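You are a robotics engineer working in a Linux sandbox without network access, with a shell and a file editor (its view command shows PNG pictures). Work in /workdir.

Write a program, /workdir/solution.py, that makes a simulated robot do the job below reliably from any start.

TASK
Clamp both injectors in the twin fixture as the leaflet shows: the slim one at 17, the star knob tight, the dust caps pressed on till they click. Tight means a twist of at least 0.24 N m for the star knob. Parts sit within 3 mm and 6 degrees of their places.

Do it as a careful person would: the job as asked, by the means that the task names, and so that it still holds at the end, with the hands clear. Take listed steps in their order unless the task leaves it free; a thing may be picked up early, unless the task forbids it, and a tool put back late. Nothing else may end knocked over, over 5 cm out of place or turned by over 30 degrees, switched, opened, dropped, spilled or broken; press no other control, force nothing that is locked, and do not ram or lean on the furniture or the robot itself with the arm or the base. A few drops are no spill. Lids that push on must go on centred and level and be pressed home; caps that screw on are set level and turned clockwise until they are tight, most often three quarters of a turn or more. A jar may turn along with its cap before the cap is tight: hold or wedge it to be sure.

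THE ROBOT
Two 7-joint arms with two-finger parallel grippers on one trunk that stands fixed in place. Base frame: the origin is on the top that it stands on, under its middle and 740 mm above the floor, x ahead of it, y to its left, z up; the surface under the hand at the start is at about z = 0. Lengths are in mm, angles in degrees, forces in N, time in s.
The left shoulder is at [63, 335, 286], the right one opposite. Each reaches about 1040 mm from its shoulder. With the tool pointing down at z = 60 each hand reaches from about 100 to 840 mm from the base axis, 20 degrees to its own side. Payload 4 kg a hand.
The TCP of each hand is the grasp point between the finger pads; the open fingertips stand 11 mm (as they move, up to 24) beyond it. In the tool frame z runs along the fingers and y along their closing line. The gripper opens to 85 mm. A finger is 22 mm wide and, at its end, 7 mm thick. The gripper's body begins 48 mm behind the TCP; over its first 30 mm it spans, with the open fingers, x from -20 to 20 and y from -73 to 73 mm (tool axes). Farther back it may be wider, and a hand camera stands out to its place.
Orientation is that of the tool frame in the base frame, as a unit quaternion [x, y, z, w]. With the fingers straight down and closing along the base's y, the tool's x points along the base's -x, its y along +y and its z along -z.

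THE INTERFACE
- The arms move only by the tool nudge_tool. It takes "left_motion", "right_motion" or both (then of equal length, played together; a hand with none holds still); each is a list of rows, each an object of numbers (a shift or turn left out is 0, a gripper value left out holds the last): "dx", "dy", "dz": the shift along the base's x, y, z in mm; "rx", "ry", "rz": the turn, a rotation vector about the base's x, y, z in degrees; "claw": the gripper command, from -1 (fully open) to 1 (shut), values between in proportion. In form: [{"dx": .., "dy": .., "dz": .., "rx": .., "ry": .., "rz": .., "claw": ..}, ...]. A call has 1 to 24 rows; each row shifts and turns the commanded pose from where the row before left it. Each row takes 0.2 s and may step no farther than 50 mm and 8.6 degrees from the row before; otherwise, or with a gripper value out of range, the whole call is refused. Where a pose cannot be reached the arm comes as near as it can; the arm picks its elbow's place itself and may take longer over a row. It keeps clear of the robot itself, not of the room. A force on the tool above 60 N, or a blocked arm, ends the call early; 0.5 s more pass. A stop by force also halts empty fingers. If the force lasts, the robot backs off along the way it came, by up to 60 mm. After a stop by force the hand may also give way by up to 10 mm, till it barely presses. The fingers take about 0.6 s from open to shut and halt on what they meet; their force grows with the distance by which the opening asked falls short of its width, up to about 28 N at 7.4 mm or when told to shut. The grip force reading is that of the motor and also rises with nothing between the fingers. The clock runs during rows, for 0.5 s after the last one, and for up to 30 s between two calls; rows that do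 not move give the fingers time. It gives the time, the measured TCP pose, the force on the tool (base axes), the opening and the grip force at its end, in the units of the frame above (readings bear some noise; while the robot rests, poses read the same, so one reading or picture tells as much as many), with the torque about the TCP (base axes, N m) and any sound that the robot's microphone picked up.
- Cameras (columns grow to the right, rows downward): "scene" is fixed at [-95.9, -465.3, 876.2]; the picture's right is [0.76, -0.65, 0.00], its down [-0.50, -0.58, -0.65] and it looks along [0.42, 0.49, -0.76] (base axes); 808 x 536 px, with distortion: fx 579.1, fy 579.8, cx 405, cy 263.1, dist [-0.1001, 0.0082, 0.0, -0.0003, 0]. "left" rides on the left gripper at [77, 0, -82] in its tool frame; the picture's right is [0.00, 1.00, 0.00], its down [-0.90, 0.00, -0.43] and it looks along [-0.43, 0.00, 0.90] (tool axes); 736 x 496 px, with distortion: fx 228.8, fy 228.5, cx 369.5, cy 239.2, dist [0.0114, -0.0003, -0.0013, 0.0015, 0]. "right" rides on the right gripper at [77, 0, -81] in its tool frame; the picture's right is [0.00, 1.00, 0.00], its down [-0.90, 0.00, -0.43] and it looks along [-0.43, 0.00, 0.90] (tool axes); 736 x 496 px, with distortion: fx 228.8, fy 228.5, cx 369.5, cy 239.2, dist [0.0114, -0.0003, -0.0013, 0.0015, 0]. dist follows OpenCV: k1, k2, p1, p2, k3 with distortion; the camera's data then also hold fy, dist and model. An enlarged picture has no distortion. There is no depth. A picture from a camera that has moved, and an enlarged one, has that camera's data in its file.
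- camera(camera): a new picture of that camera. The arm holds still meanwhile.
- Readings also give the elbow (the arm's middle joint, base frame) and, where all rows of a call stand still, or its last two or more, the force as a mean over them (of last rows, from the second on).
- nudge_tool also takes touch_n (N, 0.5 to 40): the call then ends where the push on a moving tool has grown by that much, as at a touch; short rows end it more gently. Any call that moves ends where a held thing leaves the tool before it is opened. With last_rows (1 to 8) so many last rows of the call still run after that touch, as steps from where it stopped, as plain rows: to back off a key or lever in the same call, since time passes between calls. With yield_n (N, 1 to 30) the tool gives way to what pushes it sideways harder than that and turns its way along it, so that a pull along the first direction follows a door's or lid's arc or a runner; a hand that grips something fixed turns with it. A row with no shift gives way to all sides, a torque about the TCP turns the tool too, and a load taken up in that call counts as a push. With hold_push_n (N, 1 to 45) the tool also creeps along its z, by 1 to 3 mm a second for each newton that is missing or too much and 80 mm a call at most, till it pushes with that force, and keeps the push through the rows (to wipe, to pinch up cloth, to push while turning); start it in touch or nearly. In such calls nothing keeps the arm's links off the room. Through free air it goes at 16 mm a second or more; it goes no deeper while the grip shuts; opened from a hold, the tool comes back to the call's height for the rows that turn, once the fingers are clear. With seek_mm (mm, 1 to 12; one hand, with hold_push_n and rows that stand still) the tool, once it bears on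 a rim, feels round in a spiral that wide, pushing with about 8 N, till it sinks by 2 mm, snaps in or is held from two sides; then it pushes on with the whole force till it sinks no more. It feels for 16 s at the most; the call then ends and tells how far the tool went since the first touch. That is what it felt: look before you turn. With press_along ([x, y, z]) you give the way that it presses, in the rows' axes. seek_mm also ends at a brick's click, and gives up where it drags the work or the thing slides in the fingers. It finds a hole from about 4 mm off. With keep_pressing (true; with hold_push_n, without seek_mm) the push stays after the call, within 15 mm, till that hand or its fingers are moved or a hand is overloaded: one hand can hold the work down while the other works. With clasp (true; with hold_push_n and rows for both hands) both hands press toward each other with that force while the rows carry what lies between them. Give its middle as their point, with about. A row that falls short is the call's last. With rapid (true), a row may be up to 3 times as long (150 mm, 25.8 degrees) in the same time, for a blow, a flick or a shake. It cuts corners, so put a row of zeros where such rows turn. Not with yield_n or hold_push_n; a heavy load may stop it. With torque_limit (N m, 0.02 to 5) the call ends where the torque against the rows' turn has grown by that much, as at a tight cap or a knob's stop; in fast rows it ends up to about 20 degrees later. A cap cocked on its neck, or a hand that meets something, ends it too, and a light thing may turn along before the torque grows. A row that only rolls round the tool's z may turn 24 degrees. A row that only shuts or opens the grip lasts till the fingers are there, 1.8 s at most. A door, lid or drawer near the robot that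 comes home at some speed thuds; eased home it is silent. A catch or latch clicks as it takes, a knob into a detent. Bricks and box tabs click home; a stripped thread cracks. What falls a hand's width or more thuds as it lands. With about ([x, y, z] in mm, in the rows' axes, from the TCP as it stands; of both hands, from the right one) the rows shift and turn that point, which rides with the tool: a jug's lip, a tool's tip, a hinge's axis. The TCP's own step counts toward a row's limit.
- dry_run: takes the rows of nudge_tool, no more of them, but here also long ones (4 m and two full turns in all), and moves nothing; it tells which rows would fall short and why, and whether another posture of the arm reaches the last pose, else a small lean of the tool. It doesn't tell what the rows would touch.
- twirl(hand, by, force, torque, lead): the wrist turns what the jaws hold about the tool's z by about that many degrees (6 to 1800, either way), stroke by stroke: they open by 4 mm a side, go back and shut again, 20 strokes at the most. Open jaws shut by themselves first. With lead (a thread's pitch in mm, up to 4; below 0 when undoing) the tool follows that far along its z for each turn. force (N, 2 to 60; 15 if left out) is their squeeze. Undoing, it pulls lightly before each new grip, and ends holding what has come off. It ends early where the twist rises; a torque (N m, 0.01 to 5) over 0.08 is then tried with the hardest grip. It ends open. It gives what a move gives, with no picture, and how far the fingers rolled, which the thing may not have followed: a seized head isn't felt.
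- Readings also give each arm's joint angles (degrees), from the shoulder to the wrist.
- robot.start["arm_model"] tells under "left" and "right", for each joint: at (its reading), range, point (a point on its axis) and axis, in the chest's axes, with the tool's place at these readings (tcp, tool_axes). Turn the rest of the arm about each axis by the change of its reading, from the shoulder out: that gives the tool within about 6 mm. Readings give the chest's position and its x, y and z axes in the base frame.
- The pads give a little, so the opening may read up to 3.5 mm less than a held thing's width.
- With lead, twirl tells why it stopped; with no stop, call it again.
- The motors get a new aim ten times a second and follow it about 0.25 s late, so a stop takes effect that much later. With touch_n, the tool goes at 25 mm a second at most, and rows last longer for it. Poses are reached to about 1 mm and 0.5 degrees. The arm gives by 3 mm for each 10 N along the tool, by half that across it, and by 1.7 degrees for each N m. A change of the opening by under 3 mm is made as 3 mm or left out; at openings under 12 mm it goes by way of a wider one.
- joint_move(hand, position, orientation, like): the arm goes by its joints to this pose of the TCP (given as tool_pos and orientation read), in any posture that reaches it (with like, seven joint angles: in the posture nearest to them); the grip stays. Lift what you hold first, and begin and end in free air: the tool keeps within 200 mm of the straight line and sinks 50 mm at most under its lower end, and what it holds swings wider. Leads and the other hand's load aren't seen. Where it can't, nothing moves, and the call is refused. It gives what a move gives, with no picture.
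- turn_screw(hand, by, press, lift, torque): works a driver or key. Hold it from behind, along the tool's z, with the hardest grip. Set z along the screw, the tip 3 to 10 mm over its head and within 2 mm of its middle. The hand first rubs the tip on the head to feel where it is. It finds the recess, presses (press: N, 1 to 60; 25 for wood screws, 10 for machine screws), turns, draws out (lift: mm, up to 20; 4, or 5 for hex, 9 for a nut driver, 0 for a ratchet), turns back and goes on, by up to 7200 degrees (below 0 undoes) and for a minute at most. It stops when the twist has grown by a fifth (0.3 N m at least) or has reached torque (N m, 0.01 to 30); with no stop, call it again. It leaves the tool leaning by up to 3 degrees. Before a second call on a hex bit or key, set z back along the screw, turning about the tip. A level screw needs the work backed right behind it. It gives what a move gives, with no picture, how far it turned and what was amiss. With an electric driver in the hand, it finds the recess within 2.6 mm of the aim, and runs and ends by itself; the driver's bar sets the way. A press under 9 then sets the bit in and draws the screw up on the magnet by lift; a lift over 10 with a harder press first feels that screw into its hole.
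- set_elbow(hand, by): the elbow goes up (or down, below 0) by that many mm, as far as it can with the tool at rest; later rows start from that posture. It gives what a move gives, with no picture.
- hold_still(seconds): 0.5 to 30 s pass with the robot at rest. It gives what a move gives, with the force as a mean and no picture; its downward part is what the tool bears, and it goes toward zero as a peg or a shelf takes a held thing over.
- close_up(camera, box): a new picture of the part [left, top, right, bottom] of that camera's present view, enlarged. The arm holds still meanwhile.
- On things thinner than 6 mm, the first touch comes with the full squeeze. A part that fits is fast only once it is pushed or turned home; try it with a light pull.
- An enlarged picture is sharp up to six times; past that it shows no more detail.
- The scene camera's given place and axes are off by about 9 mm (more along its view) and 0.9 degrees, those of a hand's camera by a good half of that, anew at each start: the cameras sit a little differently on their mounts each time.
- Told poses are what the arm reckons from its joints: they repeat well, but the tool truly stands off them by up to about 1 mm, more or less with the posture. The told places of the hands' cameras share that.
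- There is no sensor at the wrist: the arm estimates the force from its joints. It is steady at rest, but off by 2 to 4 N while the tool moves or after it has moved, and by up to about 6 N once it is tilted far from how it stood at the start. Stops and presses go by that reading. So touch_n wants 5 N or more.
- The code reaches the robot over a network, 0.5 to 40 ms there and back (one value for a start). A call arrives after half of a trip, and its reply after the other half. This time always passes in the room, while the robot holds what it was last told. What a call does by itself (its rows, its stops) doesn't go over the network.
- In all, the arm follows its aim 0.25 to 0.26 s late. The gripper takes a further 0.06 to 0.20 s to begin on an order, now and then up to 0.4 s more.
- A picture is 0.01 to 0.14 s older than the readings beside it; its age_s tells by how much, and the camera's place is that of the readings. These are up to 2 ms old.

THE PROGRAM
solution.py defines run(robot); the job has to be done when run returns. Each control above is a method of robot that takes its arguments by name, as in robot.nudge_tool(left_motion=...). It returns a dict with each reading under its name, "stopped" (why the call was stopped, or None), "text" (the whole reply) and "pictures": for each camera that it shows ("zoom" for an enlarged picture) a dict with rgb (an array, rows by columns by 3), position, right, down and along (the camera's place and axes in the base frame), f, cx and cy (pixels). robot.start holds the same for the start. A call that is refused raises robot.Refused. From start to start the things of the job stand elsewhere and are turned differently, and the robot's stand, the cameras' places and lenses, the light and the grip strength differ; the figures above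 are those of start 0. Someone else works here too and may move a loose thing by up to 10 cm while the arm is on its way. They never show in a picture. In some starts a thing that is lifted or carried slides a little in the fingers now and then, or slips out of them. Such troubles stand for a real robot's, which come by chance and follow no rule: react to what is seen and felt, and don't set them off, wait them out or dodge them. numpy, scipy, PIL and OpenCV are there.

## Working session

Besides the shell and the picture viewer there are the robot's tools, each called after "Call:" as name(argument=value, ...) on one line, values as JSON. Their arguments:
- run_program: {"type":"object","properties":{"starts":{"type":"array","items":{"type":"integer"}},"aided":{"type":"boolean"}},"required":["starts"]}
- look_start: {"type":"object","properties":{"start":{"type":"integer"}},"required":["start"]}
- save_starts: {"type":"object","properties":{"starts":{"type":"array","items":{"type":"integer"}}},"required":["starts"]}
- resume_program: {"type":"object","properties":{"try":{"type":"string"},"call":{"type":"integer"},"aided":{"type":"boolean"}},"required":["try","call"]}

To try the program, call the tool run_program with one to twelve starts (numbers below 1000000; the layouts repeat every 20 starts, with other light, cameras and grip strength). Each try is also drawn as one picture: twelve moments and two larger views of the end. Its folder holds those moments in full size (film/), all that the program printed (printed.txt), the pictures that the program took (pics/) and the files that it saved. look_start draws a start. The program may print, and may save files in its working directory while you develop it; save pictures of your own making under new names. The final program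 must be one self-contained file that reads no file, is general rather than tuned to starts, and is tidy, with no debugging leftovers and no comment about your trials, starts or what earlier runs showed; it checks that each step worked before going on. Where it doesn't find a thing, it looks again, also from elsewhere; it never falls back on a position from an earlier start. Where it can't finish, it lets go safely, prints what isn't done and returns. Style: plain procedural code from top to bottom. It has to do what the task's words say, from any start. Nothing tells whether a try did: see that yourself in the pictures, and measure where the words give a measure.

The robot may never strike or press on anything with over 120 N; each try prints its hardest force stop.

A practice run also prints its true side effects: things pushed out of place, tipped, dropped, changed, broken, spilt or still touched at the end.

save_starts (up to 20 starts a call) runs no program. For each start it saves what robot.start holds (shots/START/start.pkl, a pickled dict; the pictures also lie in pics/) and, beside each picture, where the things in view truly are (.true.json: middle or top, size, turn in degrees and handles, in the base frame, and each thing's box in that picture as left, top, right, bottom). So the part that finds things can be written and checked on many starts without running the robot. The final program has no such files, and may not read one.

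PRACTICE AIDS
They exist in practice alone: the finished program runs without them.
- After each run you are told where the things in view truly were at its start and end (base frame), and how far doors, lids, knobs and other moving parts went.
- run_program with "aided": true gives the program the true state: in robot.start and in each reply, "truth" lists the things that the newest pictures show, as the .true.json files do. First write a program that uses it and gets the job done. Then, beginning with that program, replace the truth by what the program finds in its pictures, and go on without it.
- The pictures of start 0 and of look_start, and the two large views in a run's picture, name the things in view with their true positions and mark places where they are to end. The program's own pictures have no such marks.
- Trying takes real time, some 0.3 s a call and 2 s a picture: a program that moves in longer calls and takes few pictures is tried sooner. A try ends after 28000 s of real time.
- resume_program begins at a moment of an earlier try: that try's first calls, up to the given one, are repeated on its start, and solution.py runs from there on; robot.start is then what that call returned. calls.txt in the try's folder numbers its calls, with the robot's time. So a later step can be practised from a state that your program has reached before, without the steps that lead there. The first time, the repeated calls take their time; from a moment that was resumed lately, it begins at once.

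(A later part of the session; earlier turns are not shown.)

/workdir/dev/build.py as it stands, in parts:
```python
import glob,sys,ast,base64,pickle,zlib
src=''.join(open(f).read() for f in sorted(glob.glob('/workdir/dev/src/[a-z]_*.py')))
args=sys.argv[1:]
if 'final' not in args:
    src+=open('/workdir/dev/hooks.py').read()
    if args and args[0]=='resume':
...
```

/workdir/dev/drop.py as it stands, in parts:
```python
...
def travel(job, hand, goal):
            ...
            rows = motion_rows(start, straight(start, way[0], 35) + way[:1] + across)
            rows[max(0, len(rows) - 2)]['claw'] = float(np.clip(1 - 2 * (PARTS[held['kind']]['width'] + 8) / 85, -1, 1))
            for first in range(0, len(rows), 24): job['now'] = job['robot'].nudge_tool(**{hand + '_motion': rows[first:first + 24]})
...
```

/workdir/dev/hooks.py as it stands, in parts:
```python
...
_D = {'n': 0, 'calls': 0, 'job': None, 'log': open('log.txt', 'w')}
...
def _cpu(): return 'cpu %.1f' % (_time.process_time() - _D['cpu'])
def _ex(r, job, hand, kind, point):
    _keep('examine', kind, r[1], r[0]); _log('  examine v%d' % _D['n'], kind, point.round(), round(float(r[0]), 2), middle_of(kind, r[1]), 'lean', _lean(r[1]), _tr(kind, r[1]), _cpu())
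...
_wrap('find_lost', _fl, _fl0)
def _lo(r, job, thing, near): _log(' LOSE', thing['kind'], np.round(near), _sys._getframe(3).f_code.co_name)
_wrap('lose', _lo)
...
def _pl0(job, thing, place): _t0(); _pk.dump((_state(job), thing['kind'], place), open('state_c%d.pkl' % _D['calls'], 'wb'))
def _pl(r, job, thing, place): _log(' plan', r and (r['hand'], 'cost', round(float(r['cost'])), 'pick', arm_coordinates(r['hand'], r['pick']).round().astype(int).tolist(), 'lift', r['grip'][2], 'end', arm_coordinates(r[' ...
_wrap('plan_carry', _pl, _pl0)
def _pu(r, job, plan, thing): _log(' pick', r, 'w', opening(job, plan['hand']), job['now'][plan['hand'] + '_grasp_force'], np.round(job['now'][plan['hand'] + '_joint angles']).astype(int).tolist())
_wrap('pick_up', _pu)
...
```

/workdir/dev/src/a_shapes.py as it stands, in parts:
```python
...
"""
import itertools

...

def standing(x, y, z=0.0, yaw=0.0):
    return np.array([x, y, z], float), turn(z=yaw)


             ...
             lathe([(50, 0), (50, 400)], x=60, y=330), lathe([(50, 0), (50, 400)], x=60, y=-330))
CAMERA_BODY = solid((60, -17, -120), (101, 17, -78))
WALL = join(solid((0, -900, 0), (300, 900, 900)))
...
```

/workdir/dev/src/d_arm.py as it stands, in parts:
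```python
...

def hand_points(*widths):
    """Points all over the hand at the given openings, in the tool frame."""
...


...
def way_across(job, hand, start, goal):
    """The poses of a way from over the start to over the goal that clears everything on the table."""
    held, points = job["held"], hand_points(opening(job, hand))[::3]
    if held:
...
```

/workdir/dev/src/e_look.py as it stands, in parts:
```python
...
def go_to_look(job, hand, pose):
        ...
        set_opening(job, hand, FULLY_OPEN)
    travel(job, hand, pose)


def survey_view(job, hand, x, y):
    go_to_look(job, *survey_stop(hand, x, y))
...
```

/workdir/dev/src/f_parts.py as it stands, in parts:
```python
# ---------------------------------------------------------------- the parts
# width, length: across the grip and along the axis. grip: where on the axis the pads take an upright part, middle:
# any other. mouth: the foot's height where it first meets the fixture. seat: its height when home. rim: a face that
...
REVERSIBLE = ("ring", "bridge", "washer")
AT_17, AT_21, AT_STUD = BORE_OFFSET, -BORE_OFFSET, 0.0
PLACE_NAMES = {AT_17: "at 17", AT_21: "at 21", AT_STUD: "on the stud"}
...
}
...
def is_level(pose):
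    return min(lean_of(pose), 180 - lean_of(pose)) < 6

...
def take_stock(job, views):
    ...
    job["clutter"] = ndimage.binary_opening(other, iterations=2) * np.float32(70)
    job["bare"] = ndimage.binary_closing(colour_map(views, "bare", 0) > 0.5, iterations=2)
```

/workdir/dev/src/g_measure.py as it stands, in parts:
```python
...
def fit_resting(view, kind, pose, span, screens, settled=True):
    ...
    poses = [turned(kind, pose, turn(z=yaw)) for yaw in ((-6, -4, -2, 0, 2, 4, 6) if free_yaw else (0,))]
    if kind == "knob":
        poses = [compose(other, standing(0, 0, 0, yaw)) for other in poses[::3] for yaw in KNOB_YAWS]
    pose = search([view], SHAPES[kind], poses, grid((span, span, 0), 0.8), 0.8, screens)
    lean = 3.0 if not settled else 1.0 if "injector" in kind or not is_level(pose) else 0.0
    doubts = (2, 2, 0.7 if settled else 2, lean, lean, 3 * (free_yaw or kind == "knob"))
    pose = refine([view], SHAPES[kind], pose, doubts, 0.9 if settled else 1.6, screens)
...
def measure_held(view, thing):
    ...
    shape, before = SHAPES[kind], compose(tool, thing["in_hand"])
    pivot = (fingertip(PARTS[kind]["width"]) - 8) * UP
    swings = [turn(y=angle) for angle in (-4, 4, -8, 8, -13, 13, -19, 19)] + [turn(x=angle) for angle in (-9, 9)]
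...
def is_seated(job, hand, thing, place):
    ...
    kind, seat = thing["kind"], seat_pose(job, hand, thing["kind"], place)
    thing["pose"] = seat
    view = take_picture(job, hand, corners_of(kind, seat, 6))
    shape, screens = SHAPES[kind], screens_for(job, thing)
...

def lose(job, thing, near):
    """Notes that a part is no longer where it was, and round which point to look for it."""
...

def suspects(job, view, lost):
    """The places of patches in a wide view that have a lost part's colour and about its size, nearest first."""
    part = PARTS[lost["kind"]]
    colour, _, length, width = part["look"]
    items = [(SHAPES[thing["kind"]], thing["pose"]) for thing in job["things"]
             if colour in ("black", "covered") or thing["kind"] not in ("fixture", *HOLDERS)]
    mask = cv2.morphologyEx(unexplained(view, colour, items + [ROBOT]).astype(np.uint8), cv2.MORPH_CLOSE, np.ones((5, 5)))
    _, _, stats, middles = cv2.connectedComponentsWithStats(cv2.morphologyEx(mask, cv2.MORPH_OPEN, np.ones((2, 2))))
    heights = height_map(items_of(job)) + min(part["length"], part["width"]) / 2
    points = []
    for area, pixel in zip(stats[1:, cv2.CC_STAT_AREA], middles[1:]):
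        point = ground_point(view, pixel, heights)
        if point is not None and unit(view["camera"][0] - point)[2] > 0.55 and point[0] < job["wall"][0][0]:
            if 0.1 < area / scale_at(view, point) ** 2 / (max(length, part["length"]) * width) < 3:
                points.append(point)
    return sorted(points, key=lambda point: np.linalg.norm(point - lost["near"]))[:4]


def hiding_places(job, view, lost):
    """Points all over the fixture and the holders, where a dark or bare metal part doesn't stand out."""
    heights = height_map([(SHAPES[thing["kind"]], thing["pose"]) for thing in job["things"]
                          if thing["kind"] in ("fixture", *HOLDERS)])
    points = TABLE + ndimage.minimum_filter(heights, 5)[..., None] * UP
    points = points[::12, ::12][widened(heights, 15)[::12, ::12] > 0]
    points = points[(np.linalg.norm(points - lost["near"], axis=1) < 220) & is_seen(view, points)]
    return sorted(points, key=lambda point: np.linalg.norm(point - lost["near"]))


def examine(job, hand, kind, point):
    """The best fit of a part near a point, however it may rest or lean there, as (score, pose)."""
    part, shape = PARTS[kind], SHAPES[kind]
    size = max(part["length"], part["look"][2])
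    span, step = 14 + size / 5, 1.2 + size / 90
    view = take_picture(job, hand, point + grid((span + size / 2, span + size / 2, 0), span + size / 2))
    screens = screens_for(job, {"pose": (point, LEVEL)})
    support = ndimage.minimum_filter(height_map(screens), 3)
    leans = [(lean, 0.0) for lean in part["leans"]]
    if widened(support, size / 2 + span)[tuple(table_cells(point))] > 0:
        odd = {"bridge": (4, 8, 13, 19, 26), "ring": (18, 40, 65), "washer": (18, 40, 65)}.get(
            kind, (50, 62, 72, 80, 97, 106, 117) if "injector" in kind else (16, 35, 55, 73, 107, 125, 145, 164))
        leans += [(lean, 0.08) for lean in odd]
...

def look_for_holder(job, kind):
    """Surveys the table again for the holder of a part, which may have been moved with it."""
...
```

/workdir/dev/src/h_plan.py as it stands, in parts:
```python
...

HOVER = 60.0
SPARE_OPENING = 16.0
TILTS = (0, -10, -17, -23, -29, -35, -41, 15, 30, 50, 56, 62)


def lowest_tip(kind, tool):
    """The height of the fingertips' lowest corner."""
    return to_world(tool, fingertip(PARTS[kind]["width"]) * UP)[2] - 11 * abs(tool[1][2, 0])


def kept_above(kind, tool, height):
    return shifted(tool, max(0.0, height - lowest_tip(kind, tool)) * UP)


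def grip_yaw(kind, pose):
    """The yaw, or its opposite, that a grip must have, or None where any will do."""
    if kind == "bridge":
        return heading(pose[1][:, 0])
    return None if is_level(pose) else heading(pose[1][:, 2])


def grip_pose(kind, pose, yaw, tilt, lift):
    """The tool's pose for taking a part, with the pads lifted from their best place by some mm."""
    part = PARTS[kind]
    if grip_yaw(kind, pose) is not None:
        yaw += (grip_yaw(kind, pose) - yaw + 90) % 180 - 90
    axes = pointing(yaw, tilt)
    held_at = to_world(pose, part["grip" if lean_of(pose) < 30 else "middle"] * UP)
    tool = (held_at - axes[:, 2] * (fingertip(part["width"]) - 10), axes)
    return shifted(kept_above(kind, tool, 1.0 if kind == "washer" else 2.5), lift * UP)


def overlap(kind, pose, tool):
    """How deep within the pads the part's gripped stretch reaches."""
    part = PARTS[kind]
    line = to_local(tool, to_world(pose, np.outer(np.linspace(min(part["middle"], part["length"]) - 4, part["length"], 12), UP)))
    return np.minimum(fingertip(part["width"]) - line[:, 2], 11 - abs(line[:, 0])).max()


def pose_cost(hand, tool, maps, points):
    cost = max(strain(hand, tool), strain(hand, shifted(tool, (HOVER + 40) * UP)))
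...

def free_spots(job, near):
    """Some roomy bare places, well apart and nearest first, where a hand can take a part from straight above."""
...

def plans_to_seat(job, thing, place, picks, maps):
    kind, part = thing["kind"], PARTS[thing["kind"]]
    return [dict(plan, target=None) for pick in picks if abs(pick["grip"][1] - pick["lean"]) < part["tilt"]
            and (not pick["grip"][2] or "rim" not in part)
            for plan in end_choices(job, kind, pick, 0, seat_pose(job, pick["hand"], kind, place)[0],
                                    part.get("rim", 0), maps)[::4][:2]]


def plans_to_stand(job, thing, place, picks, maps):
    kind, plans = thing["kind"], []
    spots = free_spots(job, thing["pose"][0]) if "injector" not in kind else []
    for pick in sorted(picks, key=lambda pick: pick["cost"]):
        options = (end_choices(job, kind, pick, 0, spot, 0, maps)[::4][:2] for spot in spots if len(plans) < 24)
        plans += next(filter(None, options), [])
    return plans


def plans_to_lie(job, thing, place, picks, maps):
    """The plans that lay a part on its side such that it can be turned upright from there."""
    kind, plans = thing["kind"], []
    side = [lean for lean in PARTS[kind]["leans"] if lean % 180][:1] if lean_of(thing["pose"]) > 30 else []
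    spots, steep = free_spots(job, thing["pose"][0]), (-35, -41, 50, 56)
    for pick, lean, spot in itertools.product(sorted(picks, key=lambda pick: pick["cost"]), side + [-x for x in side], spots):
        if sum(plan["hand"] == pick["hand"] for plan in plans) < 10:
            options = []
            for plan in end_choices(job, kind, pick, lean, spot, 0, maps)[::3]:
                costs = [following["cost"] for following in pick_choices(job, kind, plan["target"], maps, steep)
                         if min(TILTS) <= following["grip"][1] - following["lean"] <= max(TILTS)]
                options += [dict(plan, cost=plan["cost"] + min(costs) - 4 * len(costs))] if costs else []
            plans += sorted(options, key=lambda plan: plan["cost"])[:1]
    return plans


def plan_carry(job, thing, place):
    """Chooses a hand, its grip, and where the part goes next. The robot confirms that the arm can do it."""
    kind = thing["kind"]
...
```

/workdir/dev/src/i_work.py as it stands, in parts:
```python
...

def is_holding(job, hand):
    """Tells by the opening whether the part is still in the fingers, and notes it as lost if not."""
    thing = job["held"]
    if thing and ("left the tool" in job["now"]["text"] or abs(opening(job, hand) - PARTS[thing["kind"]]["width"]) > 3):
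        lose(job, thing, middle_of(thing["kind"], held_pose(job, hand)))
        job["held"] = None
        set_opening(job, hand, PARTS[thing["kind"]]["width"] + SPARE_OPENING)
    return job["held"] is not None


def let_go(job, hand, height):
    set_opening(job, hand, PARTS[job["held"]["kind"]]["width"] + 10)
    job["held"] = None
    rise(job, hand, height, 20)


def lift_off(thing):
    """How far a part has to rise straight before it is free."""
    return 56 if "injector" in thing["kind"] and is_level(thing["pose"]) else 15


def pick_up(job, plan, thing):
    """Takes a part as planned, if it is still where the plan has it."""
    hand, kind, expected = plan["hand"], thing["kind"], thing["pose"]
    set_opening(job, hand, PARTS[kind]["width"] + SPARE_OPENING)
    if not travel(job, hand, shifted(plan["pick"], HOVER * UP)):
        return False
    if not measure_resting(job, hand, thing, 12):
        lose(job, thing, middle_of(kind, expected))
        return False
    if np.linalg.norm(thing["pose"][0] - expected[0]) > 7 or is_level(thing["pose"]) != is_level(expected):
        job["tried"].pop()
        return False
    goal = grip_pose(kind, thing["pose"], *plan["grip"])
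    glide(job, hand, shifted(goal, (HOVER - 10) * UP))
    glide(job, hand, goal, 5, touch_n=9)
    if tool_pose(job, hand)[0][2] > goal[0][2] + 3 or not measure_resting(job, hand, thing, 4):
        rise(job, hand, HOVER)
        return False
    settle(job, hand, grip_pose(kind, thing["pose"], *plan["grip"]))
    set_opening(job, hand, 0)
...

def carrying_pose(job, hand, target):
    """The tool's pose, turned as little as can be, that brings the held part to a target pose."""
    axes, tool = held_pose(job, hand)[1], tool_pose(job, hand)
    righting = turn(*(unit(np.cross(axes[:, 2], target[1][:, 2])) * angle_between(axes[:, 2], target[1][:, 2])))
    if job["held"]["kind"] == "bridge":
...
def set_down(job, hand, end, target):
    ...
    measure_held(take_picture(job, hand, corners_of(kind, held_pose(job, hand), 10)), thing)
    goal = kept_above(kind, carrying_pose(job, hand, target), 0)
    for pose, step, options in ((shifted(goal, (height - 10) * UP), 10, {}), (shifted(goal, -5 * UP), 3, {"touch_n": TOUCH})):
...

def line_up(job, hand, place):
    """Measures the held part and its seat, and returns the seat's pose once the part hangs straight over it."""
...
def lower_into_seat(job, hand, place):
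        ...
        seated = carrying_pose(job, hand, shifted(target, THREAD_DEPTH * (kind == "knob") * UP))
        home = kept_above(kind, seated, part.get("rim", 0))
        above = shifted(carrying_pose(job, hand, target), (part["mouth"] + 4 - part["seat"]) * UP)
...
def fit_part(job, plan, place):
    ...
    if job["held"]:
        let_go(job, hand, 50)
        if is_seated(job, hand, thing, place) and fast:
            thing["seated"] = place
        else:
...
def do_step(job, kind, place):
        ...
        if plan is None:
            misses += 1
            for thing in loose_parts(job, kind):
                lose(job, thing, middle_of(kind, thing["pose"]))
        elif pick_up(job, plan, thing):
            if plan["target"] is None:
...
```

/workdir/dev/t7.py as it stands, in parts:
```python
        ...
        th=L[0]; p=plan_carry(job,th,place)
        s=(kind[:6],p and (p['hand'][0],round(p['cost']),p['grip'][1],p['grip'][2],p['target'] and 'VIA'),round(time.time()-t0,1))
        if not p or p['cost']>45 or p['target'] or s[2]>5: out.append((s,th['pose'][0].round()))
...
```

```bash
cd /workdir && python3 - <<'EOF'
import re
def sub(f,a,b,n=1):
    s=open('dev/src/'+f).read(); assert a in s,(f,a); open('dev/src/'+f,'w').write(s.replace(a,b) if n==0 else s.replace(a,b,n))
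def between(f,a,b,new):
    s=open('dev/src/'+f).read(); i=s.index(a); j=s.index(b,i) if b else len(s); open('dev/src/'+f,'w').write(s[:i]+new+s[j:])
between('a_shapes.py','TRUNK = ','CAMERA_BODY','''TRUNK = join(lathe([(47, 0), (47, 100)]), solid((-72, -27, 85), (72, 27, 135)), lathe([(22, 0), (22, 900)]),
             *[lathe([(48, 0), (48, 400)], x=60, y=y) for y in (330, -330)])
''')
between('f_parts.py','# width, length','AT_17, AT_21, AT_STUD','''# length: along the axis. grips: places for the pads, each as its height on the axis and the width there; the first
# is for an upright part, the others for a fallen one. mouth: the foot's height where it first meets the fixture.
# seat: its height when home. rim: a face that the fingertips may meet before that. host: what it goes onto.
# tilt: how far the tool may tilt there. leans: how it can rest on a level top. look: the colour, height, length and
# width of its patch in a wide view.

SLEEVE = {"length": 32, "grips": [(24, 34.8), (26, 34.8)], "mouth": 74, "seat": 54, "host": "chamber", "tilt": 24,
          "leans": (0, 77, 90, 180)}
INJECTOR = {"length": 120, "mouth": 84, "seat": 35, "rim": 86, "tilt": 62, "leans": (88,), "look": ("covered", 10, 120, 20)}
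STEM_AND_NUT = [(101, 13.7), (79, 23), (103, 13.7)]
PARTS = {
    "chamber": {"length": 60, "grips": [(48, 32), (30, 32), (47, 32), (13, 32)], "mouth": 58, "seat": 14, "rim": 58,
                "host": "fixture", "tilt": 24, "leans": (0, 90, 180), "look": ("blue", 30, 32, 32)},
    "ring": {"length": 10, "grips": [(14, 25.7), (8, 25.7)], "mouth": 74, "seat": 43, "rim": 74,
             "host": "chamber", "tilt": 3, "leans": (0, 90), "look": ("copper", 7, 26, 26)},
    "narrow sleeve": dict(SLEEVE, look=("red", 22, 35, 35)),
    "wide sleeve": dict(SLEEVE, look=("yellow", 22, 35, 35)),
    "slim injector": dict(INJECTOR, grips=STEM_AND_NUT + [(56, 17), (30, 17)], host="narrow sleeve"),
    "thick injector": dict(INJECTOR, grips=STEM_AND_NUT + [(56, 21), (30, 21)], host="wide sleeve"),
    "bridge": {"length": 10, "grips": [(7, 28), (7, 28)], "mouth": 155, "seat": 123,
               "host": "fixture", "tilt": 12, "leans": (0,), "look": ("yellow", 21, 136, 28)},
    "washer": {"length": 4, "grips": [(6, 25.2), (5, 25.2)], "mouth": 150, "seat": 133, "rim": 133,
               "host": "fixture", "tilt": 3, "leans": (0,), "look": ("covered", 2, 26, 26)},
    "knob": {"length": 30, "grips": [(23, 35), (23, 35)], "mouth": 150, "seat": 137,
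             "host": "fixture", "tilt": 3, "leans": (0, 70, 90, 180), "look": ("black", 24, 36, 36)},
    "cap": {"length": 16, "grips": [(14, 18.6), (11, 18.6)], "mouth": 155, "seat": 141,
            "host": "injector", "tilt": 18, "leans": (0, 92, 180), "look": ("yellow", 10, 19, 19)},
}
''')
sub('f_parts.py','180 - lean_of(pose)) < 6','180 - lean_of(pose)) < 9')
sub('f_parts.py','''    job["bare"] = ndimage.binary_closing(colour_map(views, "bare", 0) > 0.5, iterations=2)
''','''    job["bare"] = ndimage.binary_closing(colour_map(views, "bare", 0) > 0.5, iterations=2)
    job["table"] = ndimage.binary_closing(job["bare"] | (height_map(items_of(job) + [ROBOT]) > 0), iterations=8)
''')
# measuring
sub('g_measure.py','''    if kind == "knob":
        poses = [compose(other, standing(0, 0, 0, yaw)) for other in poses[::3] for yaw in KNOB_YAWS]
''','''    if kind == "knob":
        poses = [compose(other, standing(0, 0, 0, yaw)) for other in poses[::3] for yaw in KNOB_YAWS]
    elif "injector" in kind and is_level(pose) and not settled:
        poses += [turned(kind, pose, turn(*lean) @ pose[1].T) for lean in grid((5, 5, 0), 2.5)]
''')
sub('g_measure.py','pivot = (fingertip(PARTS[kind]["width"]) - 8) * UP','pivot = (fingertip(thing["width"]) - 8) * UP')
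between('g_measure.py','def suspects(','def look_for_holder','''def suspects(job, view, lost):
    """The places of patches in a wide view that have a lost part's colour and about its size, likeliest first."""
    part = PARTS[lost["kind"]]
    colour, _, length, width = part["look"]
    items = [(SHAPES[thing["kind"]], thing["pose"]) for thing in job["things"]
             if colour in DULL or thing["kind"] not in ("fixture", *HOLDERS)] + [ROBOT] * (colour in DULL)
    mask = cv2.morphologyEx(unexplained(view, colour, items).astype(np.uint8), cv2.MORPH_CLOSE, np.ones((5, 5)))
    _, _, stats, middles = cv2.connectedComponentsWithStats(cv2.morphologyEx(mask, cv2.MORPH_OPEN, np.ones((2, 2))))
    heights = height_map(items_of(job)) + min(part["length"], width) / 2
    possible = job["table"] & ((job["clutter"] == 0) | (lost["pose"] is None))
    found = []
    for area, pixel in zip(stats[1:, cv2.CC_STAT_AREA], middles[1:]):
        point = ground_point(view, pixel, heights)
        if point is not None and unit(view["camera"][0] - point)[2] > 0.55 and height_at(possible, point):
            size = area / scale_at(view, point) ** 2 / (max(length, part["length"]) * width)
            if 0.1 < size < 3:
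                found.append((np.linalg.norm(point - lost["near"]) / 200 + abs(np.log(size)), point))
    return [point for _, point in sorted(found, key=lambda entry: entry[0])[:4]]


def hiding_places(job, lost):
    """Points all over the fixture and the holders, where a small dark or bare metal part doesn't stand out."""
    points = []
    for thing in sorted(job["things"], key=lambda thing: np.linalg.norm(thing["pose"][0] - lost["near"])):
        if thing["kind"] in ("fixture", *HOLDERS):
            length, width, _ = SHAPES[thing["kind"]]["boxes"][0][1]
            points += list(to_world(thing["pose"], grid((length, width, 0), 35)))
    heights = ndimage.minimum_filter(height_map(items_of(job)), 7)
    return [np.r_[point[:2], height_at(heights, point)] for point in points]


def sight_is_free(heights, point, eye):
    line = point + np.outer(np.arange(45, 200, 5), unit(eye - point))
    return (line[:, 2] > height_at(heights, line)).all()


def lookouts(job, point, distance):
    """The (hand, pose) pairs from which a camera sees a point from about a distance: one for each side, best first."""
    maps, points, found = obstacle_maps(job), hand_points(FULLY_OPEN), []
    for hand, yaw, tilt, farther in itertools.product(SHOULDERS, range(0, 360, 30), (0, -20, 20, 40), (0, 60, 130)):
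        axes = pointing(yaw, tilt)
        pose = (point - axes @ (50, 0, distance + farther + MOUNT[0][2]), axes)
        found.append((strain(hand, pose) + (abs(tilt) + farther) / 4 + 8 * (hand in job["parked"]), yaw, hand, pose))
    chosen = {}
    for cost, yaw, hand, pose in sorted(found, key=lambda entry: entry[0]):
        if (cost < np.inf and len(chosen) < 3 and all(abs((yaw - other + 180) % 360 - 180) > 80 for other in chosen)
                and room(maps, points, pose) >= 15 and sight_is_free(maps[0], point, compose(pose, MOUNT)[0])):
            chosen[yaw] = (hand, pose)
    return list(chosen.values())


def come_close(job, point, side):
    """Brings a camera near a point, unless one is there, and returns its hand, or None if neither can see it."""
    for hand in SHOULDERS:
        tool = tool_pose(job, hand)
        x, y, z = to_local(tool, point)
        if -10 < x < 130 and abs(y) < 70 and 70 < z < 170 and sight_is_free(height_map(items_of(job)), point, compose(tool, MOUNT)[0]):
            return hand
    stops = lookouts(job, point, 200)
    for hand, pose in stops[side % 3:] + stops[:side % 3]:
        if go_to_look(job, hand, pose):
            return hand
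    return None


def fit_fallen(view, kind, point, span, leans, screens, settled):
    """The best fit of a part within span of a point, on the table or on what stands there, as (score, pose)."""
    size = max(PARTS[kind]["length"], PARTS[kind]["look"][2])
    step, support = 1.2 + size / 90, ndimage.minimum_filter(height_map(screens), 3)
    shifts, fits = grid((span, span, 0), step), []
    for lean in leans:
        spins = np.arange(0, 360, min(20, 600 / size)) if lean % 180 or kind == "bridge" else [0]
        tries = []
        for yaw in KNOB_YAWS if kind == "knob" and not lean % 180 else spins:
            pose = resting(kind, turn(z=yaw) @ turn(y=lean), np.r_[point[:2], 0])
            corners = corners_of(kind, pose)[::9]
            under = corners[corners[:, 2] < np.median(corners[:, 2]) + 3] + shifts[:, None]
            lifts = (height_at(support, under) - under[..., 2]).max(1)
            raised = (shifts + np.outer(lifts, UP))[lifts > 1]
            tries.append(best_shift([view], SHAPES[kind], pose, np.r_[shifts, raised], step))
        fits += sorted(tries, key=lambda entry: -entry[0])[:2]
    return best_of([fit_resting(view, kind, pose, 2.4, screens, settled) for _, pose in sorted(fits, key=lambda entry: -entry[0])[:6]])


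def examine(job, lost, point, leaning=True):
    """Looks from close by whether a lost part rests near a point, level or leaning on something. Returns its pose."""
    kind, hand = lost["kind"], come_close(job, point, lost["looks"] - 1)
    if hand is None:
        return None
    size = max(PARTS[kind]["length"], PARTS[kind]["look"][2])
    span = 14 + size / 5
    view = take_picture(job, hand, point + grid((span + size / 2, span + size / 2, 0), span + size / 2))
    screens = screens_for(job, {"pose": (point, LEVEL)})
    score, pose = fit_fallen(view, kind, point, span, PARTS[kind]["leans"], screens, True)
    if leaning and score < 0.66 and height_at(widened(height_map(screens), size / 2 + span), point) > 0:
        other = fit_fallen(view, kind, point, span, ODD_LEANS.get(kind.split()[-1], ODD_LEANS["other"]), screens, False)
        score, pose = best_of([(score, pose), (other[0] - 0.06, other[1])])
    return pose if score > 0.5 else None


def find_in_place(job, lost):
    """Looks whether a lost part is in a seat near by, or where it stood. Returns it as a thing."""
    kind, family = lost["kind"], lost["kind"].split()[-1]
    taken = [thing.get("seated") for thing in job["things"] if thing["kind"].endswith(family)]
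    for place in [place for other, place in STEPS if other.endswith(family) and place not in taken] + [None]:
        pose = lost["pose"] if place is None else shifted(seat_pose(job, "left", kind, place), THREAD_DEPTH * (kind == "knob") * UP)
        if pose is not None and np.linalg.norm((pose[0] - lost["near"])[:2]) < 70:
            thing = {"kind": kind, "pose": pose, "fell": True}
            hand = come_close(job, to_world(pose, PARTS[kind]["length"] * UP), lost["looks"] - 1)
            if hand and measure_resting(job, hand, thing, 2.4, 0.55):
                if (kind, place) in STEPS and kind not in ("knob", "cap") and is_seated(job, hand, thing, place):
                    thing.update(seated=place, pose=seat_pose(job, hand, kind, place))
                return thing
    return None


def find_fallen(job, lost):
    """Looks for a lost part round where it was last seen and, from the second time on, all over the table."""
    stops, examined = lookouts(job, lost["near"], 380), []
    if lost["looks"] > 1:
        stops += sorted([survey_stop(*stop) for stop in SURVEY], key=lambda stop: np.linalg.norm(stop[1][0] - lost["near"]))
    for hand, stop in stops:
        for point in suspects(job, take_picture(job, hand), lost) if go_to_look(job, hand, stop) else ():
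            if all(np.linalg.norm(point - other) > 20 for other in examined):
                examined.append(point)
                pose = examine(job, lost, point)
                if pose:
                    return {"kind": lost["kind"], "pose": pose, "fell": True}
    for point in hiding_places(job, lost) if lost["looks"] > 1 and lost["kind"] in ("knob", "washer") else ():
        pose = examine(job, lost, point, leaning=False)
        if pose:
            return {"kind": lost["kind"], "pose": pose, "fell": True}
    return None


def look_again(job, lost):
    lost["looks"] += 1
    thing = find_in_place(job, lost) or find_fallen(job, lost)
    if thing:
        job["lost"] = [other for other in job["lost"] if other is not lost]
        job["clutter"] *= widened(height_map([(SHAPES[thing["kind"]], thing["pose"])]), 15) == 0
        job["things"].append(thing)


''')
sub('g_measure.py','''def lose(job, thing, near):''','''DULL = ("black", "covered")
ODD_LEANS = {"bridge": (4, 8, 13, 19, 26), "ring": (18, 40, 65), "washer": (18, 40, 65),
             "injector": (50, 62, 72, 80, 97, 106, 117), "other": (16, 35, 55, 73, 107, 125, 145, 164)}


def lose(job, thing, near):''')
sub('g_measure.py','''    thing["pose"] = seat
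    view = take_picture(job, hand, corners_of(kind, seat, 6))''','''    view = take_picture(job, hand, corners_of(kind, seat, 6))''')
sub('i_work.py','''        let_go(job, hand, 50)
''','''        let_go(job, hand, 50)
        thing["pose"] = seat_pose(job, hand, kind, place)
''')
sub('e_look.py','''    travel(job, hand, pose)


def survey_view''','''    return can_visit(job, hand, [pose]) and travel(job, hand, pose)


def survey_view''')
# planning
between('h_plan.py','HOVER = 60.0','def free_spots','''HOVER = 60.0
TILTS = (0, -10, -17, -23, -29, -35, -41, 15, 30, 50, 56, 62)
SPARES_AND_LIFTS = ((16, 0), (9, 0), (9, 3.5), (9, 7))


def kept_above(tool, width, height):
    """A tool pose, raised if the fingertips' lowest corner lies under a height."""
    lowest = to_world(tool, fingertip(width) * UP)[2] - 11 * abs(tool[1][2, 0])
    return shifted(tool, max(0.0, height - lowest) * UP)


def grips_for(kind, pose):
    """The places where the pads can take a part: across its axis or, on a short one that lies, by its ends."""
    part = PARTS[kind]
    grips = [{"at": at, "width": width, "endwise": False} for at, width in part["grips"]]
    if lean_of(pose) < 30:
        return grips[:1]
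    ends = {"at": part["length"] / 2, "width": part["length"], "endwise": True}
    return grips[1:] + [ends] * int(abs(lean_of(pose) - 90) < 25 and part["length"] < 70)


def grip_yaw(kind, pose, grip):
    """The yaw, or its opposite, that a grip must have, or None where any will do."""
    if kind == "bridge":
        return heading(pose[1][:, 0])
    return None if is_level(pose) else heading(pose[1][:, 2]) + 90 * grip["endwise"]


def grip_pose(kind, pose, grip):
    """The tool's pose for taking a part with a grip."""
    yaw, needed = grip["yaw"], grip_yaw(kind, pose, grip)
    axes = pointing(yaw if needed is None else yaw + (needed - yaw + 90) % 180 - 90, grip["tilt"])
    tool = (to_world(pose, grip["at"] * UP) - axes[:, 2] * (fingertip(grip["width"]) - 10), axes)
    return shifted(kept_above(tool, grip["width"], 1.0 if kind == "washer" else 2.5), grip["lift"] * UP)


def overlap(kind, pose, tool, grip):
    """How deep within the pads the part's axis reaches near the grip."""
    stretch = np.clip(grip["at"] + np.arange(-6, 13, 2), 0, PARTS[kind]["length"])
    line = to_local(tool, to_world(pose, np.outer(stretch, UP)))
    return np.minimum(fingertip(grip["width"]) - line[:, 2], 11 - abs(line[:, 0])).max()


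def pose_cost(hand, tool, maps, grip):
    cost = max(strain(hand, tool), strain(hand, shifted(tool, (HOVER + 40) * UP)))
    margin = room(maps, hand_points(grip["width"], grip["width"] + grip["spare"]), tool) if cost < np.inf else 0
    return cost + 60 / margin if margin else np.inf


def pick_choices(job, kind, pose, maps, tilts=TILTS):
    """For each hand, tilt and place on the part, up to two good ways to take a part that rests at a pose."""
    picks = []
    for hand, tilt, (rank, place) in itertools.product(SHOULDERS, tilts, enumerate(grips_for(kind, pose))):
        needed, found = grip_yaw(kind, pose, place), []
        yaws = heading(pose[1][:, 0]) + np.arange(0, 360, 10) if needed is None else (needed, needed + 180)
        for spare, lift in SPARES_AND_LIFTS:
            for yaw in yaws if all(pick["cost"] > 50 for pick in found) else ():
                grip = dict(place, yaw=yaw, tilt=tilt, spare=spare, lift=lift)
                tool = grip_pose(kind, pose, grip)
                cost = pose_cost(hand, tool, maps, grip) + 16 - spare + 8 * lift + 8 * rank + 0.7 * abs(tilt) * is_level(pose)
                if cost < np.inf and (not lift or overlap(kind, pose, tool, grip) > 3):
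                    cost += sum(25 for other in job["tried"] if np.linalg.norm(other[0] - tool[0]) < 15
                                and np.linalg.norm(turn_vector(other[1] @ tool[1].T)) < 25)
                    found.append({"cost": cost + 3 * (hand in job["parked"]), "hand": hand, "grip": grip, "pick": tool,
                                  "in_hand": compose(inverse(tool), pose), "lean": lean_of(pose, yaw)})
        picks += sorted(found, key=lambda pick: pick["cost"])[::3][:2]
    return sorted(picks, key=lambda pick: pick["cost"])


def tilt_for(pick, lean):
    """The tool's tilt at which a picked part has a given lean, or None where no tilt gives that."""
    grip = pick["grip"]
    tilt = grip["tilt"] if grip["endwise"] else (grip["tilt"] - pick["lean"] + lean + 180) % 360 - 180
    return tilt if min(TILTS) - 1 < tilt < max(TILTS) + 1 and (lean or not grip["endwise"]) else None


def end_choices(job, kind, pick, lean, point, floor, maps):
    """The plans that bring a picked part to a point with a given lean, best first."""
    tilt, plans = tilt_for(pick, lean), []
    yaws = heading(job["fixture"]["left"][1][:, 0]) + np.arange(0, 360, 180 if kind == "bridge" and point[2] else 10)
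    for yaw in () if tilt is None else yaws:
        target = resting(kind, pointing(yaw, tilt) @ pick["in_hand"][1], point)
        exact = compose(target, inverse(pick["in_hand"]))
        tool = kept_above(exact, pick["grip"]["width"], floor + 3)
        cost = pose_cost(pick["hand"], tool, maps, pick["grip"]) + (tool[0][2] - exact[0][2]) * (kind != "ring")
        if cost < np.inf:
            plans.append(dict(pick, cost=pick["cost"] + cost + 0.1 * max(tilt, 0), end=tool, target=target))
    return sorted(plans, key=lambda plan: plan["cost"])


''')
between('h_plan.py','def plans_to_seat','def plan_carry','''def plans_to_seat(job, thing, place, picks, maps):
    kind, part = thing["kind"], PARTS[thing["kind"]]
    return [dict(plan, target=None) for pick in picks
            if abs(pick["grip"]["tilt"] - pick["lean"]) < part["tilt"] and pick["grip"]["at"] > 0.6 * part["length"]
            and not (pick["grip"]["lift"] and kind in ("ring", "washer"))
            for plan in end_choices(job, kind, pick, 0, seat_pose(job, pick["hand"], kind, place)[0],
                                    part.get("rim", 0), maps)[::4][:2]]


def plans_to_stand(job, thing, place, picks, maps):
    kind, plans = thing["kind"], []
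    spots = free_spots(job, thing["pose"][0]) if "injector" not in kind else []
    for pick in picks:
        options = (end_choices(job, kind, pick, 0, spot, 0, maps)[::4][:2] for spot in spots if len(plans) < 24)
        plans += next(filter(None, options), [])
    return plans


def plans_to_lie(job, thing, place, picks, maps):
    """The plans that lay a part on its side such that it can be turned upright from there."""
    kind, plans = thing["kind"], []
    side = [lean for lean in PARTS[kind]["leans"] if lean % 180][:1] if lean_of(thing["pose"]) > 30 else []
    spots, steep = free_spots(job, thing["pose"][0]), (-35, -41, 50, 56)
    for pick, lean, spot in itertools.product(picks, side + [-lean for lean in side], spots):
        if sum(plan["hand"] == pick["hand"] for plan in plans) < 6:
            options = []
            for plan in end_choices(job, kind, pick, lean, spot, 0, maps)[::3]:
                costs = [following["cost"] for following in pick_choices(job, kind, plan["target"], maps, steep)
                         if tilt_for(following, 0) is not None and following["grip"]["at"] == PARTS[kind]["grips"][1][0]]
                options += [dict(plan, cost=plan["cost"] + min(costs) - 4 * len(costs))] if costs else []
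            plans += sorted(options, key=lambda plan: plan["cost"])[:1]
    return plans


''')
sub('d_arm.py','def hand_points(*widths):','@functools.lru_cache\ndef hand_points(*widths):')
sub('a_shapes.py','import itertools','import functools\nimport itertools')
sub('d_arm.py','hand_points(opening(job, hand))[::3]','hand_points(round(opening(job, hand)))[::3]')
# work
between('i_work.py','def is_holding','def carrying_pose','''def is_holding(job, hand):
    """Tells by the opening whether the part is still in the fingers, and notes it as lost if not."""
    thing = job["held"]
    if thing and ("left the tool" in job["now"]["text"] or abs(opening(job, hand) - thing["width"]) > 3.5):
        lose(job, thing, middle_of(thing["kind"], held_pose(job, hand)))
        job["held"] = None
        set_opening(job, hand, max(opening(job, hand), thing["width"]) + 9)
    return job["held"] is not None


def let_go(job, hand, height):
    set_opening(job, hand, job["held"]["width"] + 9)
    job["held"] = None
    rise(job, hand, height, 20)


def lift_off(thing):
    """How far a part has to rise straight before it is free."""
    return 56 if "injector" in thing["kind"] and is_level(thing["pose"]) else 15


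def squared(in_hand, grip):
    """A part's pose in the tool frame once the pads have centred it and set it square."""
    held_at, axis = to_world(in_hand, grip["at"] * UP), in_hand[1][:, 2]
    swing = turn_onto(axis, axis * ((0, 1, 0) if grip["endwise"] else (1, 0, 1)))
    return held_at * (1, 0, 1) + swing @ (in_hand[0] - held_at), swing @ in_hand[1]


def pick_up(job, plan, thing):
    """Takes a part as planned, if it is still where the plan has it."""
    hand, grip, kind, expected = plan["hand"], plan["grip"], thing["kind"], thing["pose"]
    set_opening(job, hand, grip["width"] + grip["spare"])
    if not travel(job, hand, shifted(plan["pick"], HOVER * UP)):
        return False
    if not measure_resting(job, hand, thing, 12):
        lose(job, thing, middle_of(kind, expected))
        return False
    if np.linalg.norm(thing["pose"][0] - expected[0]) > 7 or is_level(thing["pose"]) != is_level(expected):
        job["tried"].pop()
        return False
    goal = grip_pose(kind, thing["pose"], grip)
    glide(job, hand, shifted(goal, (HOVER - 10) * UP))
    glide(job, hand, goal, 5, touch_n=9)
    if tool_pose(job, hand)[0][2] > goal[0][2] + 3 or not measure_resting(job, hand, thing, 4):
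        rise(job, hand, HOVER)
        return False
    settle(job, hand, grip_pose(kind, thing["pose"], grip))
    set_opening(job, hand, 0)
    job["held"] = thing
    thing.update(width=grip["width"], in_hand=squared(compose(inverse(tool_pose(job, hand)), thing["pose"]), grip))
    if not is_holding(job, hand):
        rise(job, hand, HOVER)
        return False
    rise(job, hand, lift_off(thing), 8)
    return is_holding(job, hand)


''')
sub('i_work.py','righting = turn(*(unit(np.cross(axes[:, 2], target[1][:, 2])) * angle_between(axes[:, 2], target[1][:, 2])))','righting = turn_onto(axes[:, 2], target[1][:, 2])')
sub('a_shapes.py','def standing(','''def turn_onto(a, b):
    """The shortest turn that brings one direction onto another."""
    return turn(*(unit(np.cross(a, b)) * angle_between(a, b)))


def standing(''')
sub('i_work.py','kept_above(kind, carrying_pose(job, hand, target), 0)','kept_above(carrying_pose(job, hand, target), thing["width"], 0)')
sub('i_work.py','kept_above(kind, seated, part.get("rim", 0))','kept_above(seated, job["held"]["width"], part.get("rim", 0))')
# hooks
s=open('dev/hooks.py').read()
i=s.index('def _ex(r'); j=s.index('def _lo(r')
s=s[:i]+'''def _ff(r, view, kind, point, span, leans, screens, settled):
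    _keep('examine', kind, r[1], r[0]); _log('  examine v%d' % _D['n'], kind, point.round(), round(float(r[0]), 2), middle_of(kind, r[1]).round(), 'lean', _lean(r[1]), _tr(kind, r[1]), _cpu())
_wrap('fit_fallen', _ff, _t0)
def _su0(job, view, lost): _pk.dump((_state(job), lost), open('lost_v%03d.pkl' % view['n'], 'wb'))
def _su(r, job, view, lost): _log('  suspects v%d' % view['n'], view['hand'], [p.round().astype(int).tolist() for p in r], _tr(lost['kind'], (np.zeros(3), LEVEL)))
_wrap('suspects', _su, _su0)
def _la(r, job, lost):
    t = job['things'][-1]; _log(' look_again', lost['kind'], lost['looks'], 'NOT FOUND' if any(l is lost for l in job['lost']) else (t['pose'][0].round(), _lean(t['pose']), t.get('seated')))
    if _time.time() - _D['t0'] > 900: raise SystemExit('dev time limit')
_wrap('look_again', _la)
'''+s[j:]
s=s.replace("'lift', r['grip'][2],","'grip', [r['grip'][k] for k in ('at', 'spare', 'lift', 'endwise')],")
open('dev/hooks.py','w').write(s)
s=open('dev/drop.py').read().replace("PARTS[held['kind']]['width']","held['width']"); open('dev/drop.py','w').write(s)
s=open('dev/t7.py').read().replace("p['grip'][1],p['grip'][2]","p['grip']['tilt'],p['grip']['spare'],p['grip']['lift']"); open('dev/t7.py','w').write(s)
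EOF
grep -n '"width"\]' dev/src/*.py | grep PARTS; grep -n 'SPARE_OPENING\|"middle"\|\["grip"\]\[[0-9]' dev/src/*.py; for r in 017_start48 017_start51; do python3 dev/t7.py $r & done; wait
```

```text
017_start48 stock 7.0 s 18 clutter 11784 wall 676.0
   ('washer', ('r', 57, 0, 16, 0, None), 0.7) [ 278. -185.   12.]
   ('cap', ('r', 40, -35, 16, 0, 'VIA'), 0.7) [ 108. -396.    0.]
017_start51 stock 7.6 s 18 clutter 8582 wall 727.0
   ('washer', ('r', 93, 0, 16, 0, None), 1.1) [443.  28.  12.]
```

```bash
cd /workdir && sed -i 's/ + (tool\[0\]\[2\] - exact\[0\]\[2\]) \* (kind != "ring")/ + tool[0][2] - exact[0][2]/' dev/src/h_plan.py && cat > dev/t11.py <<'EOF'
# offline: plans for given fallen poses
exec(open('/workdir/dev/vt.py').read())
can_visit=lambda *a:True; make_way_for=lambda *a:None
def load(run,pat='lost_v*.pkl',k=-1):
    job,lost=pickle.load(open(sorted(glob.glob('/workdir/runs/'+run+'/'+pat))[k],'rb')); job['tried']=[]; return job,lost
def show(p): return p and (p['hand'],round(p['cost']),{k:(round(v) if k!='endwise' else v) for k,v in p['grip'].items()},'end',arm_coordinates(p['hand'],p['end']).round(),p['target'] and (p['target'][0].round(),round(lean_of(p['target']))))
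def attempt(job,kind,pose,place,quiet=False):
    th={'kind':kind,'pose':pose,'fell':True}; job=dict(job,things=job['things']+[th],tried=[])
    for i in range(4):
        t0=time.time(); p=plan_carry(job,th,place)
        if not quiet: print('  ',show(p),'%.1fs'%(time.time()-t0))
        if not p or p['target'] is None: return (i+1) if p else 0
        th['pose']=p['target']
    return -1
if len(sys.argv)==1:
  for run,kind,xy,yaw,lean,place in (('019_start60','thick injector',(120,325),-104,88,-52),('019_start64','slim injector',(238,429),-21,88,52),('019_start61','thick injector',(431,161),91,88,-52),('019_start61','thick injector',(431,161),-89,88,-52),('019_start63','chamber',(62,7),108,90,52)):
    job,lost=load(run,k=-1 if run!='019_start64' else 4); job['things']=[t for t in job['things'] if t['kind']!=kind or 'seated' in t]
    print(run,kind); attempt(job,kind,resting(kind,turn(z=yaw)@turn(y=lean),np.array([*xy,0.])),place)
EOF
python3 dev/t11.py
```

```text
019_start60 thick injector
   None 0.2s
019_start64 slim injector
   ('left', 43, {'at': 56, 'width': 17, 'endwise': False, 'yaw': -21, 'tilt': 15, 'spare': 16, 'lift': 0}, 'end', array([378.,  16.,  29., 234.,  15.,   0.]), (array([470., 566.,   9.]), 88)) 2.3s
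   ('left', 19, {'at': 79, 'width': 23, 'endwise': False, 'yaw': 70, 'tilt': -41, 'spare': 16, 'lift': 0}, 'end', array([279.,  34., 123.,  66.,  47.,  -0.]), None) 0.4s
019_start61 thick injector
   ('left', 19, {'at': 79, 'width': 23, 'endwise': False, 'yaw': 91, 'tilt': 50, 'spare': 16, 'lift': 0}, 'end', array([387., -72., 126., 112., -38.,   0.]), None) 0.4s
019_start61 thick injector
   ('right', 22, {'at': 79, 'width': 23, 'endwise': False, 'yaw': -89, 'tilt': 50, 'spare': 16, 'lift': 0}, 'end', array([381.,  36., 125.,  64., -38.,  -0.]), None) 0.5s
019_start63 chamber
   None 0.3s
```

```bash
cd /workdir && cat > dev/ed.py <<'EOF'
def sub(f,a,b,n=1):
    p='/workdir/dev/'+(f if '/' in f else 'src/'+f); s=open(p).read(); assert a in s,(f,a); open(p,'w').write(s.replace(a,b) if n==0 else s.replace(a,b,n))
def between(f,a,b,new):
    p='/workdir/dev/'+(f if '/' in f else 'src/'+f); s=open(p).read(); i=s.index(a); j=s.index(b,i) if b else len(s); open(p,'w').write(s[:i]+new+s[j:])
def append(f,new):
    p='/workdir/dev/'+(f if '/' in f else 'src/'+f); open(p,'a').write(new)
EOF
python3 - <<'EOF'
exec(open('dev/ed.py').read())
append('h_plan.py','''def runs_into(items, points, margin):
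    return any(is_inside(dict(shape, bores=[]), to_local(pose, points), -margin).any() for shape, pose in items)


def plan_push(job, thing):
    """A stroke of the shut fingertips that slides a part which can't be gripped into the open, or lays it flat."""
    kind, pose = thing["kind"], thing["pose"]
    corners, middle, points = corners_of(kind, pose), middle_of(kind, pose), hand_points(0)
    maps, items = obstacle_maps(job), screens_for(job, thing) + [ROBOT, (WALL, job["wall"])]
    clear = ndimage.distance_transform_edt(job["table"] & (obstacle_maps(job, thing)[0] == 0)) * CELL
    topple = kind == "bridge" and lean_of(pose) > 30
    needed = grip_yaw(kind, pose, {"endwise": False})
    height, strokes = corners[:, 2].min() + (19 if topple else min(3, PARTS[kind]["length"] / 3)), []
    for direction in np.arange(0, 360, 30) if needed is None else needed + np.arange(0, 360, 90):
        along, across, _ = turn(z=direction).T
        behind, half_width = ((middle - corners) @ along).max(), ((middle - corners) @ across).max()
        distance = 22 if topple and behind < half_width else 30 + 0.7 * behind
        if runs_into(items, corners[::3] + along * np.linspace(8, distance, 6)[:, None, None], -2.5):
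            continue
        gain = min(height_at(clear, middle + distance * along), 50) + 30 * (topple and behind < half_width)
        for hand, yaw, tilt, side in itertools.product(SHOULDERS, direction + np.arange(0, 360, 45), (0, -30, 30, 50), (0, -1, 1)):
            axes = pointing(yaw, tilt)
            tip = middle - (behind + 17) * along + side * half_width / 2 * across
            start = kept_above((np.r_[tip[:2], -50] - fingertip(0) * axes[:, 2], axes), 0, height)
            end = shifted(start, (distance + 8) * along)
            cost = max(strain(hand, start), strain(hand, end)) + abs(tilt) / 5 + 8 * abs(side) + 4 * bool((yaw - direction) % 90)
            strokes.append((cost - gain + repeats(job, start), hand, start, end))
    for cost, hand, start, end in sorted(strokes, key=lambda stroke: stroke[0]):
        if cost < np.inf and room(maps, points, start) >= 3 and not any(
                runs_into(items, to_world(tool, points), 3) for tool in straight(start, end, 12)):
            make_way_for(job, hand)
            if can_visit(job, hand, [start, end]):
                job["tried"].append(start)
                return hand, start, end
    return None


''')
sub('h_plan.py','''                    cost += sum(25 for other in job["tried"] if np.linalg.norm(other[0] - tool[0]) < 15
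                                and np.linalg.norm(turn_vector(other[1] @ tool[1].T)) < 25)
                    found.append({"cost": cost + 3 * (hand in job["parked"]), "hand": hand, "grip": grip, "pick": tool,
''','''                    cost += repeats(job, tool) + 3 * (hand in job["parked"])
                    found.append({"cost": cost, "hand": hand, "grip": grip, "pick": tool,
''')
sub('h_plan.py','def pick_choices','''def repeats(job, tool):
    """A cost for each time that much the same pose was tried before."""
    return sum(25 for other in job["tried"] if np.linalg.norm(other[0] - tool[0]) < 15
               and np.linalg.norm(turn_vector(other[1] @ tool[1].T)) < 25)


def pick_choices''')
sub('h_plan.py','''        return grips[:1]
''','''        return grips[:1]
    if kind == "bridge":
        return []
''')
sub('f_parts.py','"bridge": {"length": 10, "grips": [(7, 28), (7, 28)], "mouth": 155, "seat": 123,\n               "host": "fixture", "tilt": 12, "leans": (0,),','"bridge": {"length": 10, "grips": [(7, 28)], "mouth": 155, "seat": 123,\n               "host": "fixture", "tilt": 12, "leans": (0, 90),')
sub('g_measure.py','''            pose = resting(kind, turn(z=yaw) @ turn(y=lean), np.r_[point[:2], 0])''','''            tipped = turn(x=lean) if kind == "bridge" and lean > 30 else turn(y=lean)
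            pose = resting(kind, turn(z=yaw) @ tipped, np.r_[point[:2], 0])''')
sub('g_measure.py','"bridge": (4, 8, 13, 19, 26)','"bridge": (4, 8, 13, 19, 26, 45, 68)')
sub('i_work.py','def line_up','''def push_out(job, thing):
    """Pushes a part that can't be gripped where it is, if there is a way to. It then has to be looked for again."""
    stroke, place = plan_push(job, thing), middle_of(thing["kind"], thing["pose"])
    if stroke:
        hand, start, end = stroke
        set_opening(job, hand, 0)
        if travel(job, hand, shifted(start, 30 * UP)) and glide(job, hand, start, 5, touch_n=9):
            glide(job, hand, end, 5, touch_n=14)
            place = place + tool_pose(job, hand)[0] - start[0]
            glide(job, hand, start, 10)
        rise(job, hand, 30)
    lose(job, thing, place)
    return stroke is not None


def line_up''')
sub('i_work.py','''            misses += 1
            for thing in loose_parts(job, kind):
                lose(job, thing, middle_of(kind, thing["pose"]))
''','''            misses += not any([push_out(job, thing) for thing in loose_parts(job, kind)])
''')
sub('./hooks.py','def _pu(r','''def _pp(r, job, thing): _log(' PUSH', r and (r[0], r[1][0].round(), r[2][0].round(), arm_coordinates(r[0], r[1]).round()), _cpu())
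_wrap('plan_push', _pp, _t0)
def _pu(r''')
sub('./t11.py',"        if not p or p['target'] is None:","""        if not p:
            t0=time.time(); r=plan_push(job,th)
            if not quiet: print('   push',r and (r[0],r[1][0].round(),r[2][0].round(),arm_coordinates(r[0],r[1]).round()),'%.1fs'%(time.time()-t0))
            if r: return -2
        if not p or p['target'] is None:""")
sub('./t11.py',"job['tried']=[]; return","job['tried']=[]; job.setdefault('table',ndimage.binary_closing(job['bare']|(height_map(items_of(job)+[ROBOT])>0),iterations=8)); return")
EOF
python3 dev/t11.py | grep -A2 -e 60 -e 63
```

```text
019_start60 thick injector
   None 0.2s
   push ('right', array([116., 233.,  27.]), array([136., 311.,  27.]), array([402.,  64.,  27., 237.,  50.,   0.])) 0.1s
--
019_start63 chamber
   None 0.3s
   push None 0.1s
```

```bash
cd /workdir && cat > /tmp/x.py <<'EOF'
import sys; sys.argv.append('x')
exec(open('/workdir/dev/t11.py').read())
job,lost=load('019_start63'); kind='chamber'; pose=resting(kind,turn(z=108)@turn(y=90),np.array([62,7,0.])); th={'kind':kind,'pose':pose}; job['things'].append(th)
corners=corners_of(kind,pose); items=screens_for(job,th)+[ROBOT,(WALL,job['wall'])]
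for d in (108,198,288,18):
    along=turn(z=d)[:,0]; print(d,[runs_into([it],corners[::3]+along*np.linspace(8,51,6)[:,None,None],-2.5) for it in items])
import cProfile
print(plan_push(job,th))
maps=obstacle_maps(job); pts=hand_points(0)
for yaw in range(108,468,45):
  for tilt in (-30,30,50):
    axes=pointing(yaw,tilt); along,across,_=turn(z=288).T; tip=np.array([62,7,0])-47*along+8*across
    st=kept_above((np.r_[tip[:2],-50]-fingertip(0)*axes[:,2],axes),0,3); end=shifted(st,59*along)
    r=room(maps,pts,st)
    if r: print(yaw,tilt,tip.round(),r,[round(min(99,max(strain(h,st),strain(h,end)))) for h in SHOULDERS],[int(runs_into(items,to_world(t,pts),3)) for t in straight(st,end,12)])
EOF
python3 /tmp/x.py
```

```text
108 [False, False, False]
198 [False, True, False]
288 [False, False, False]
18 [False, False, False]
None
```

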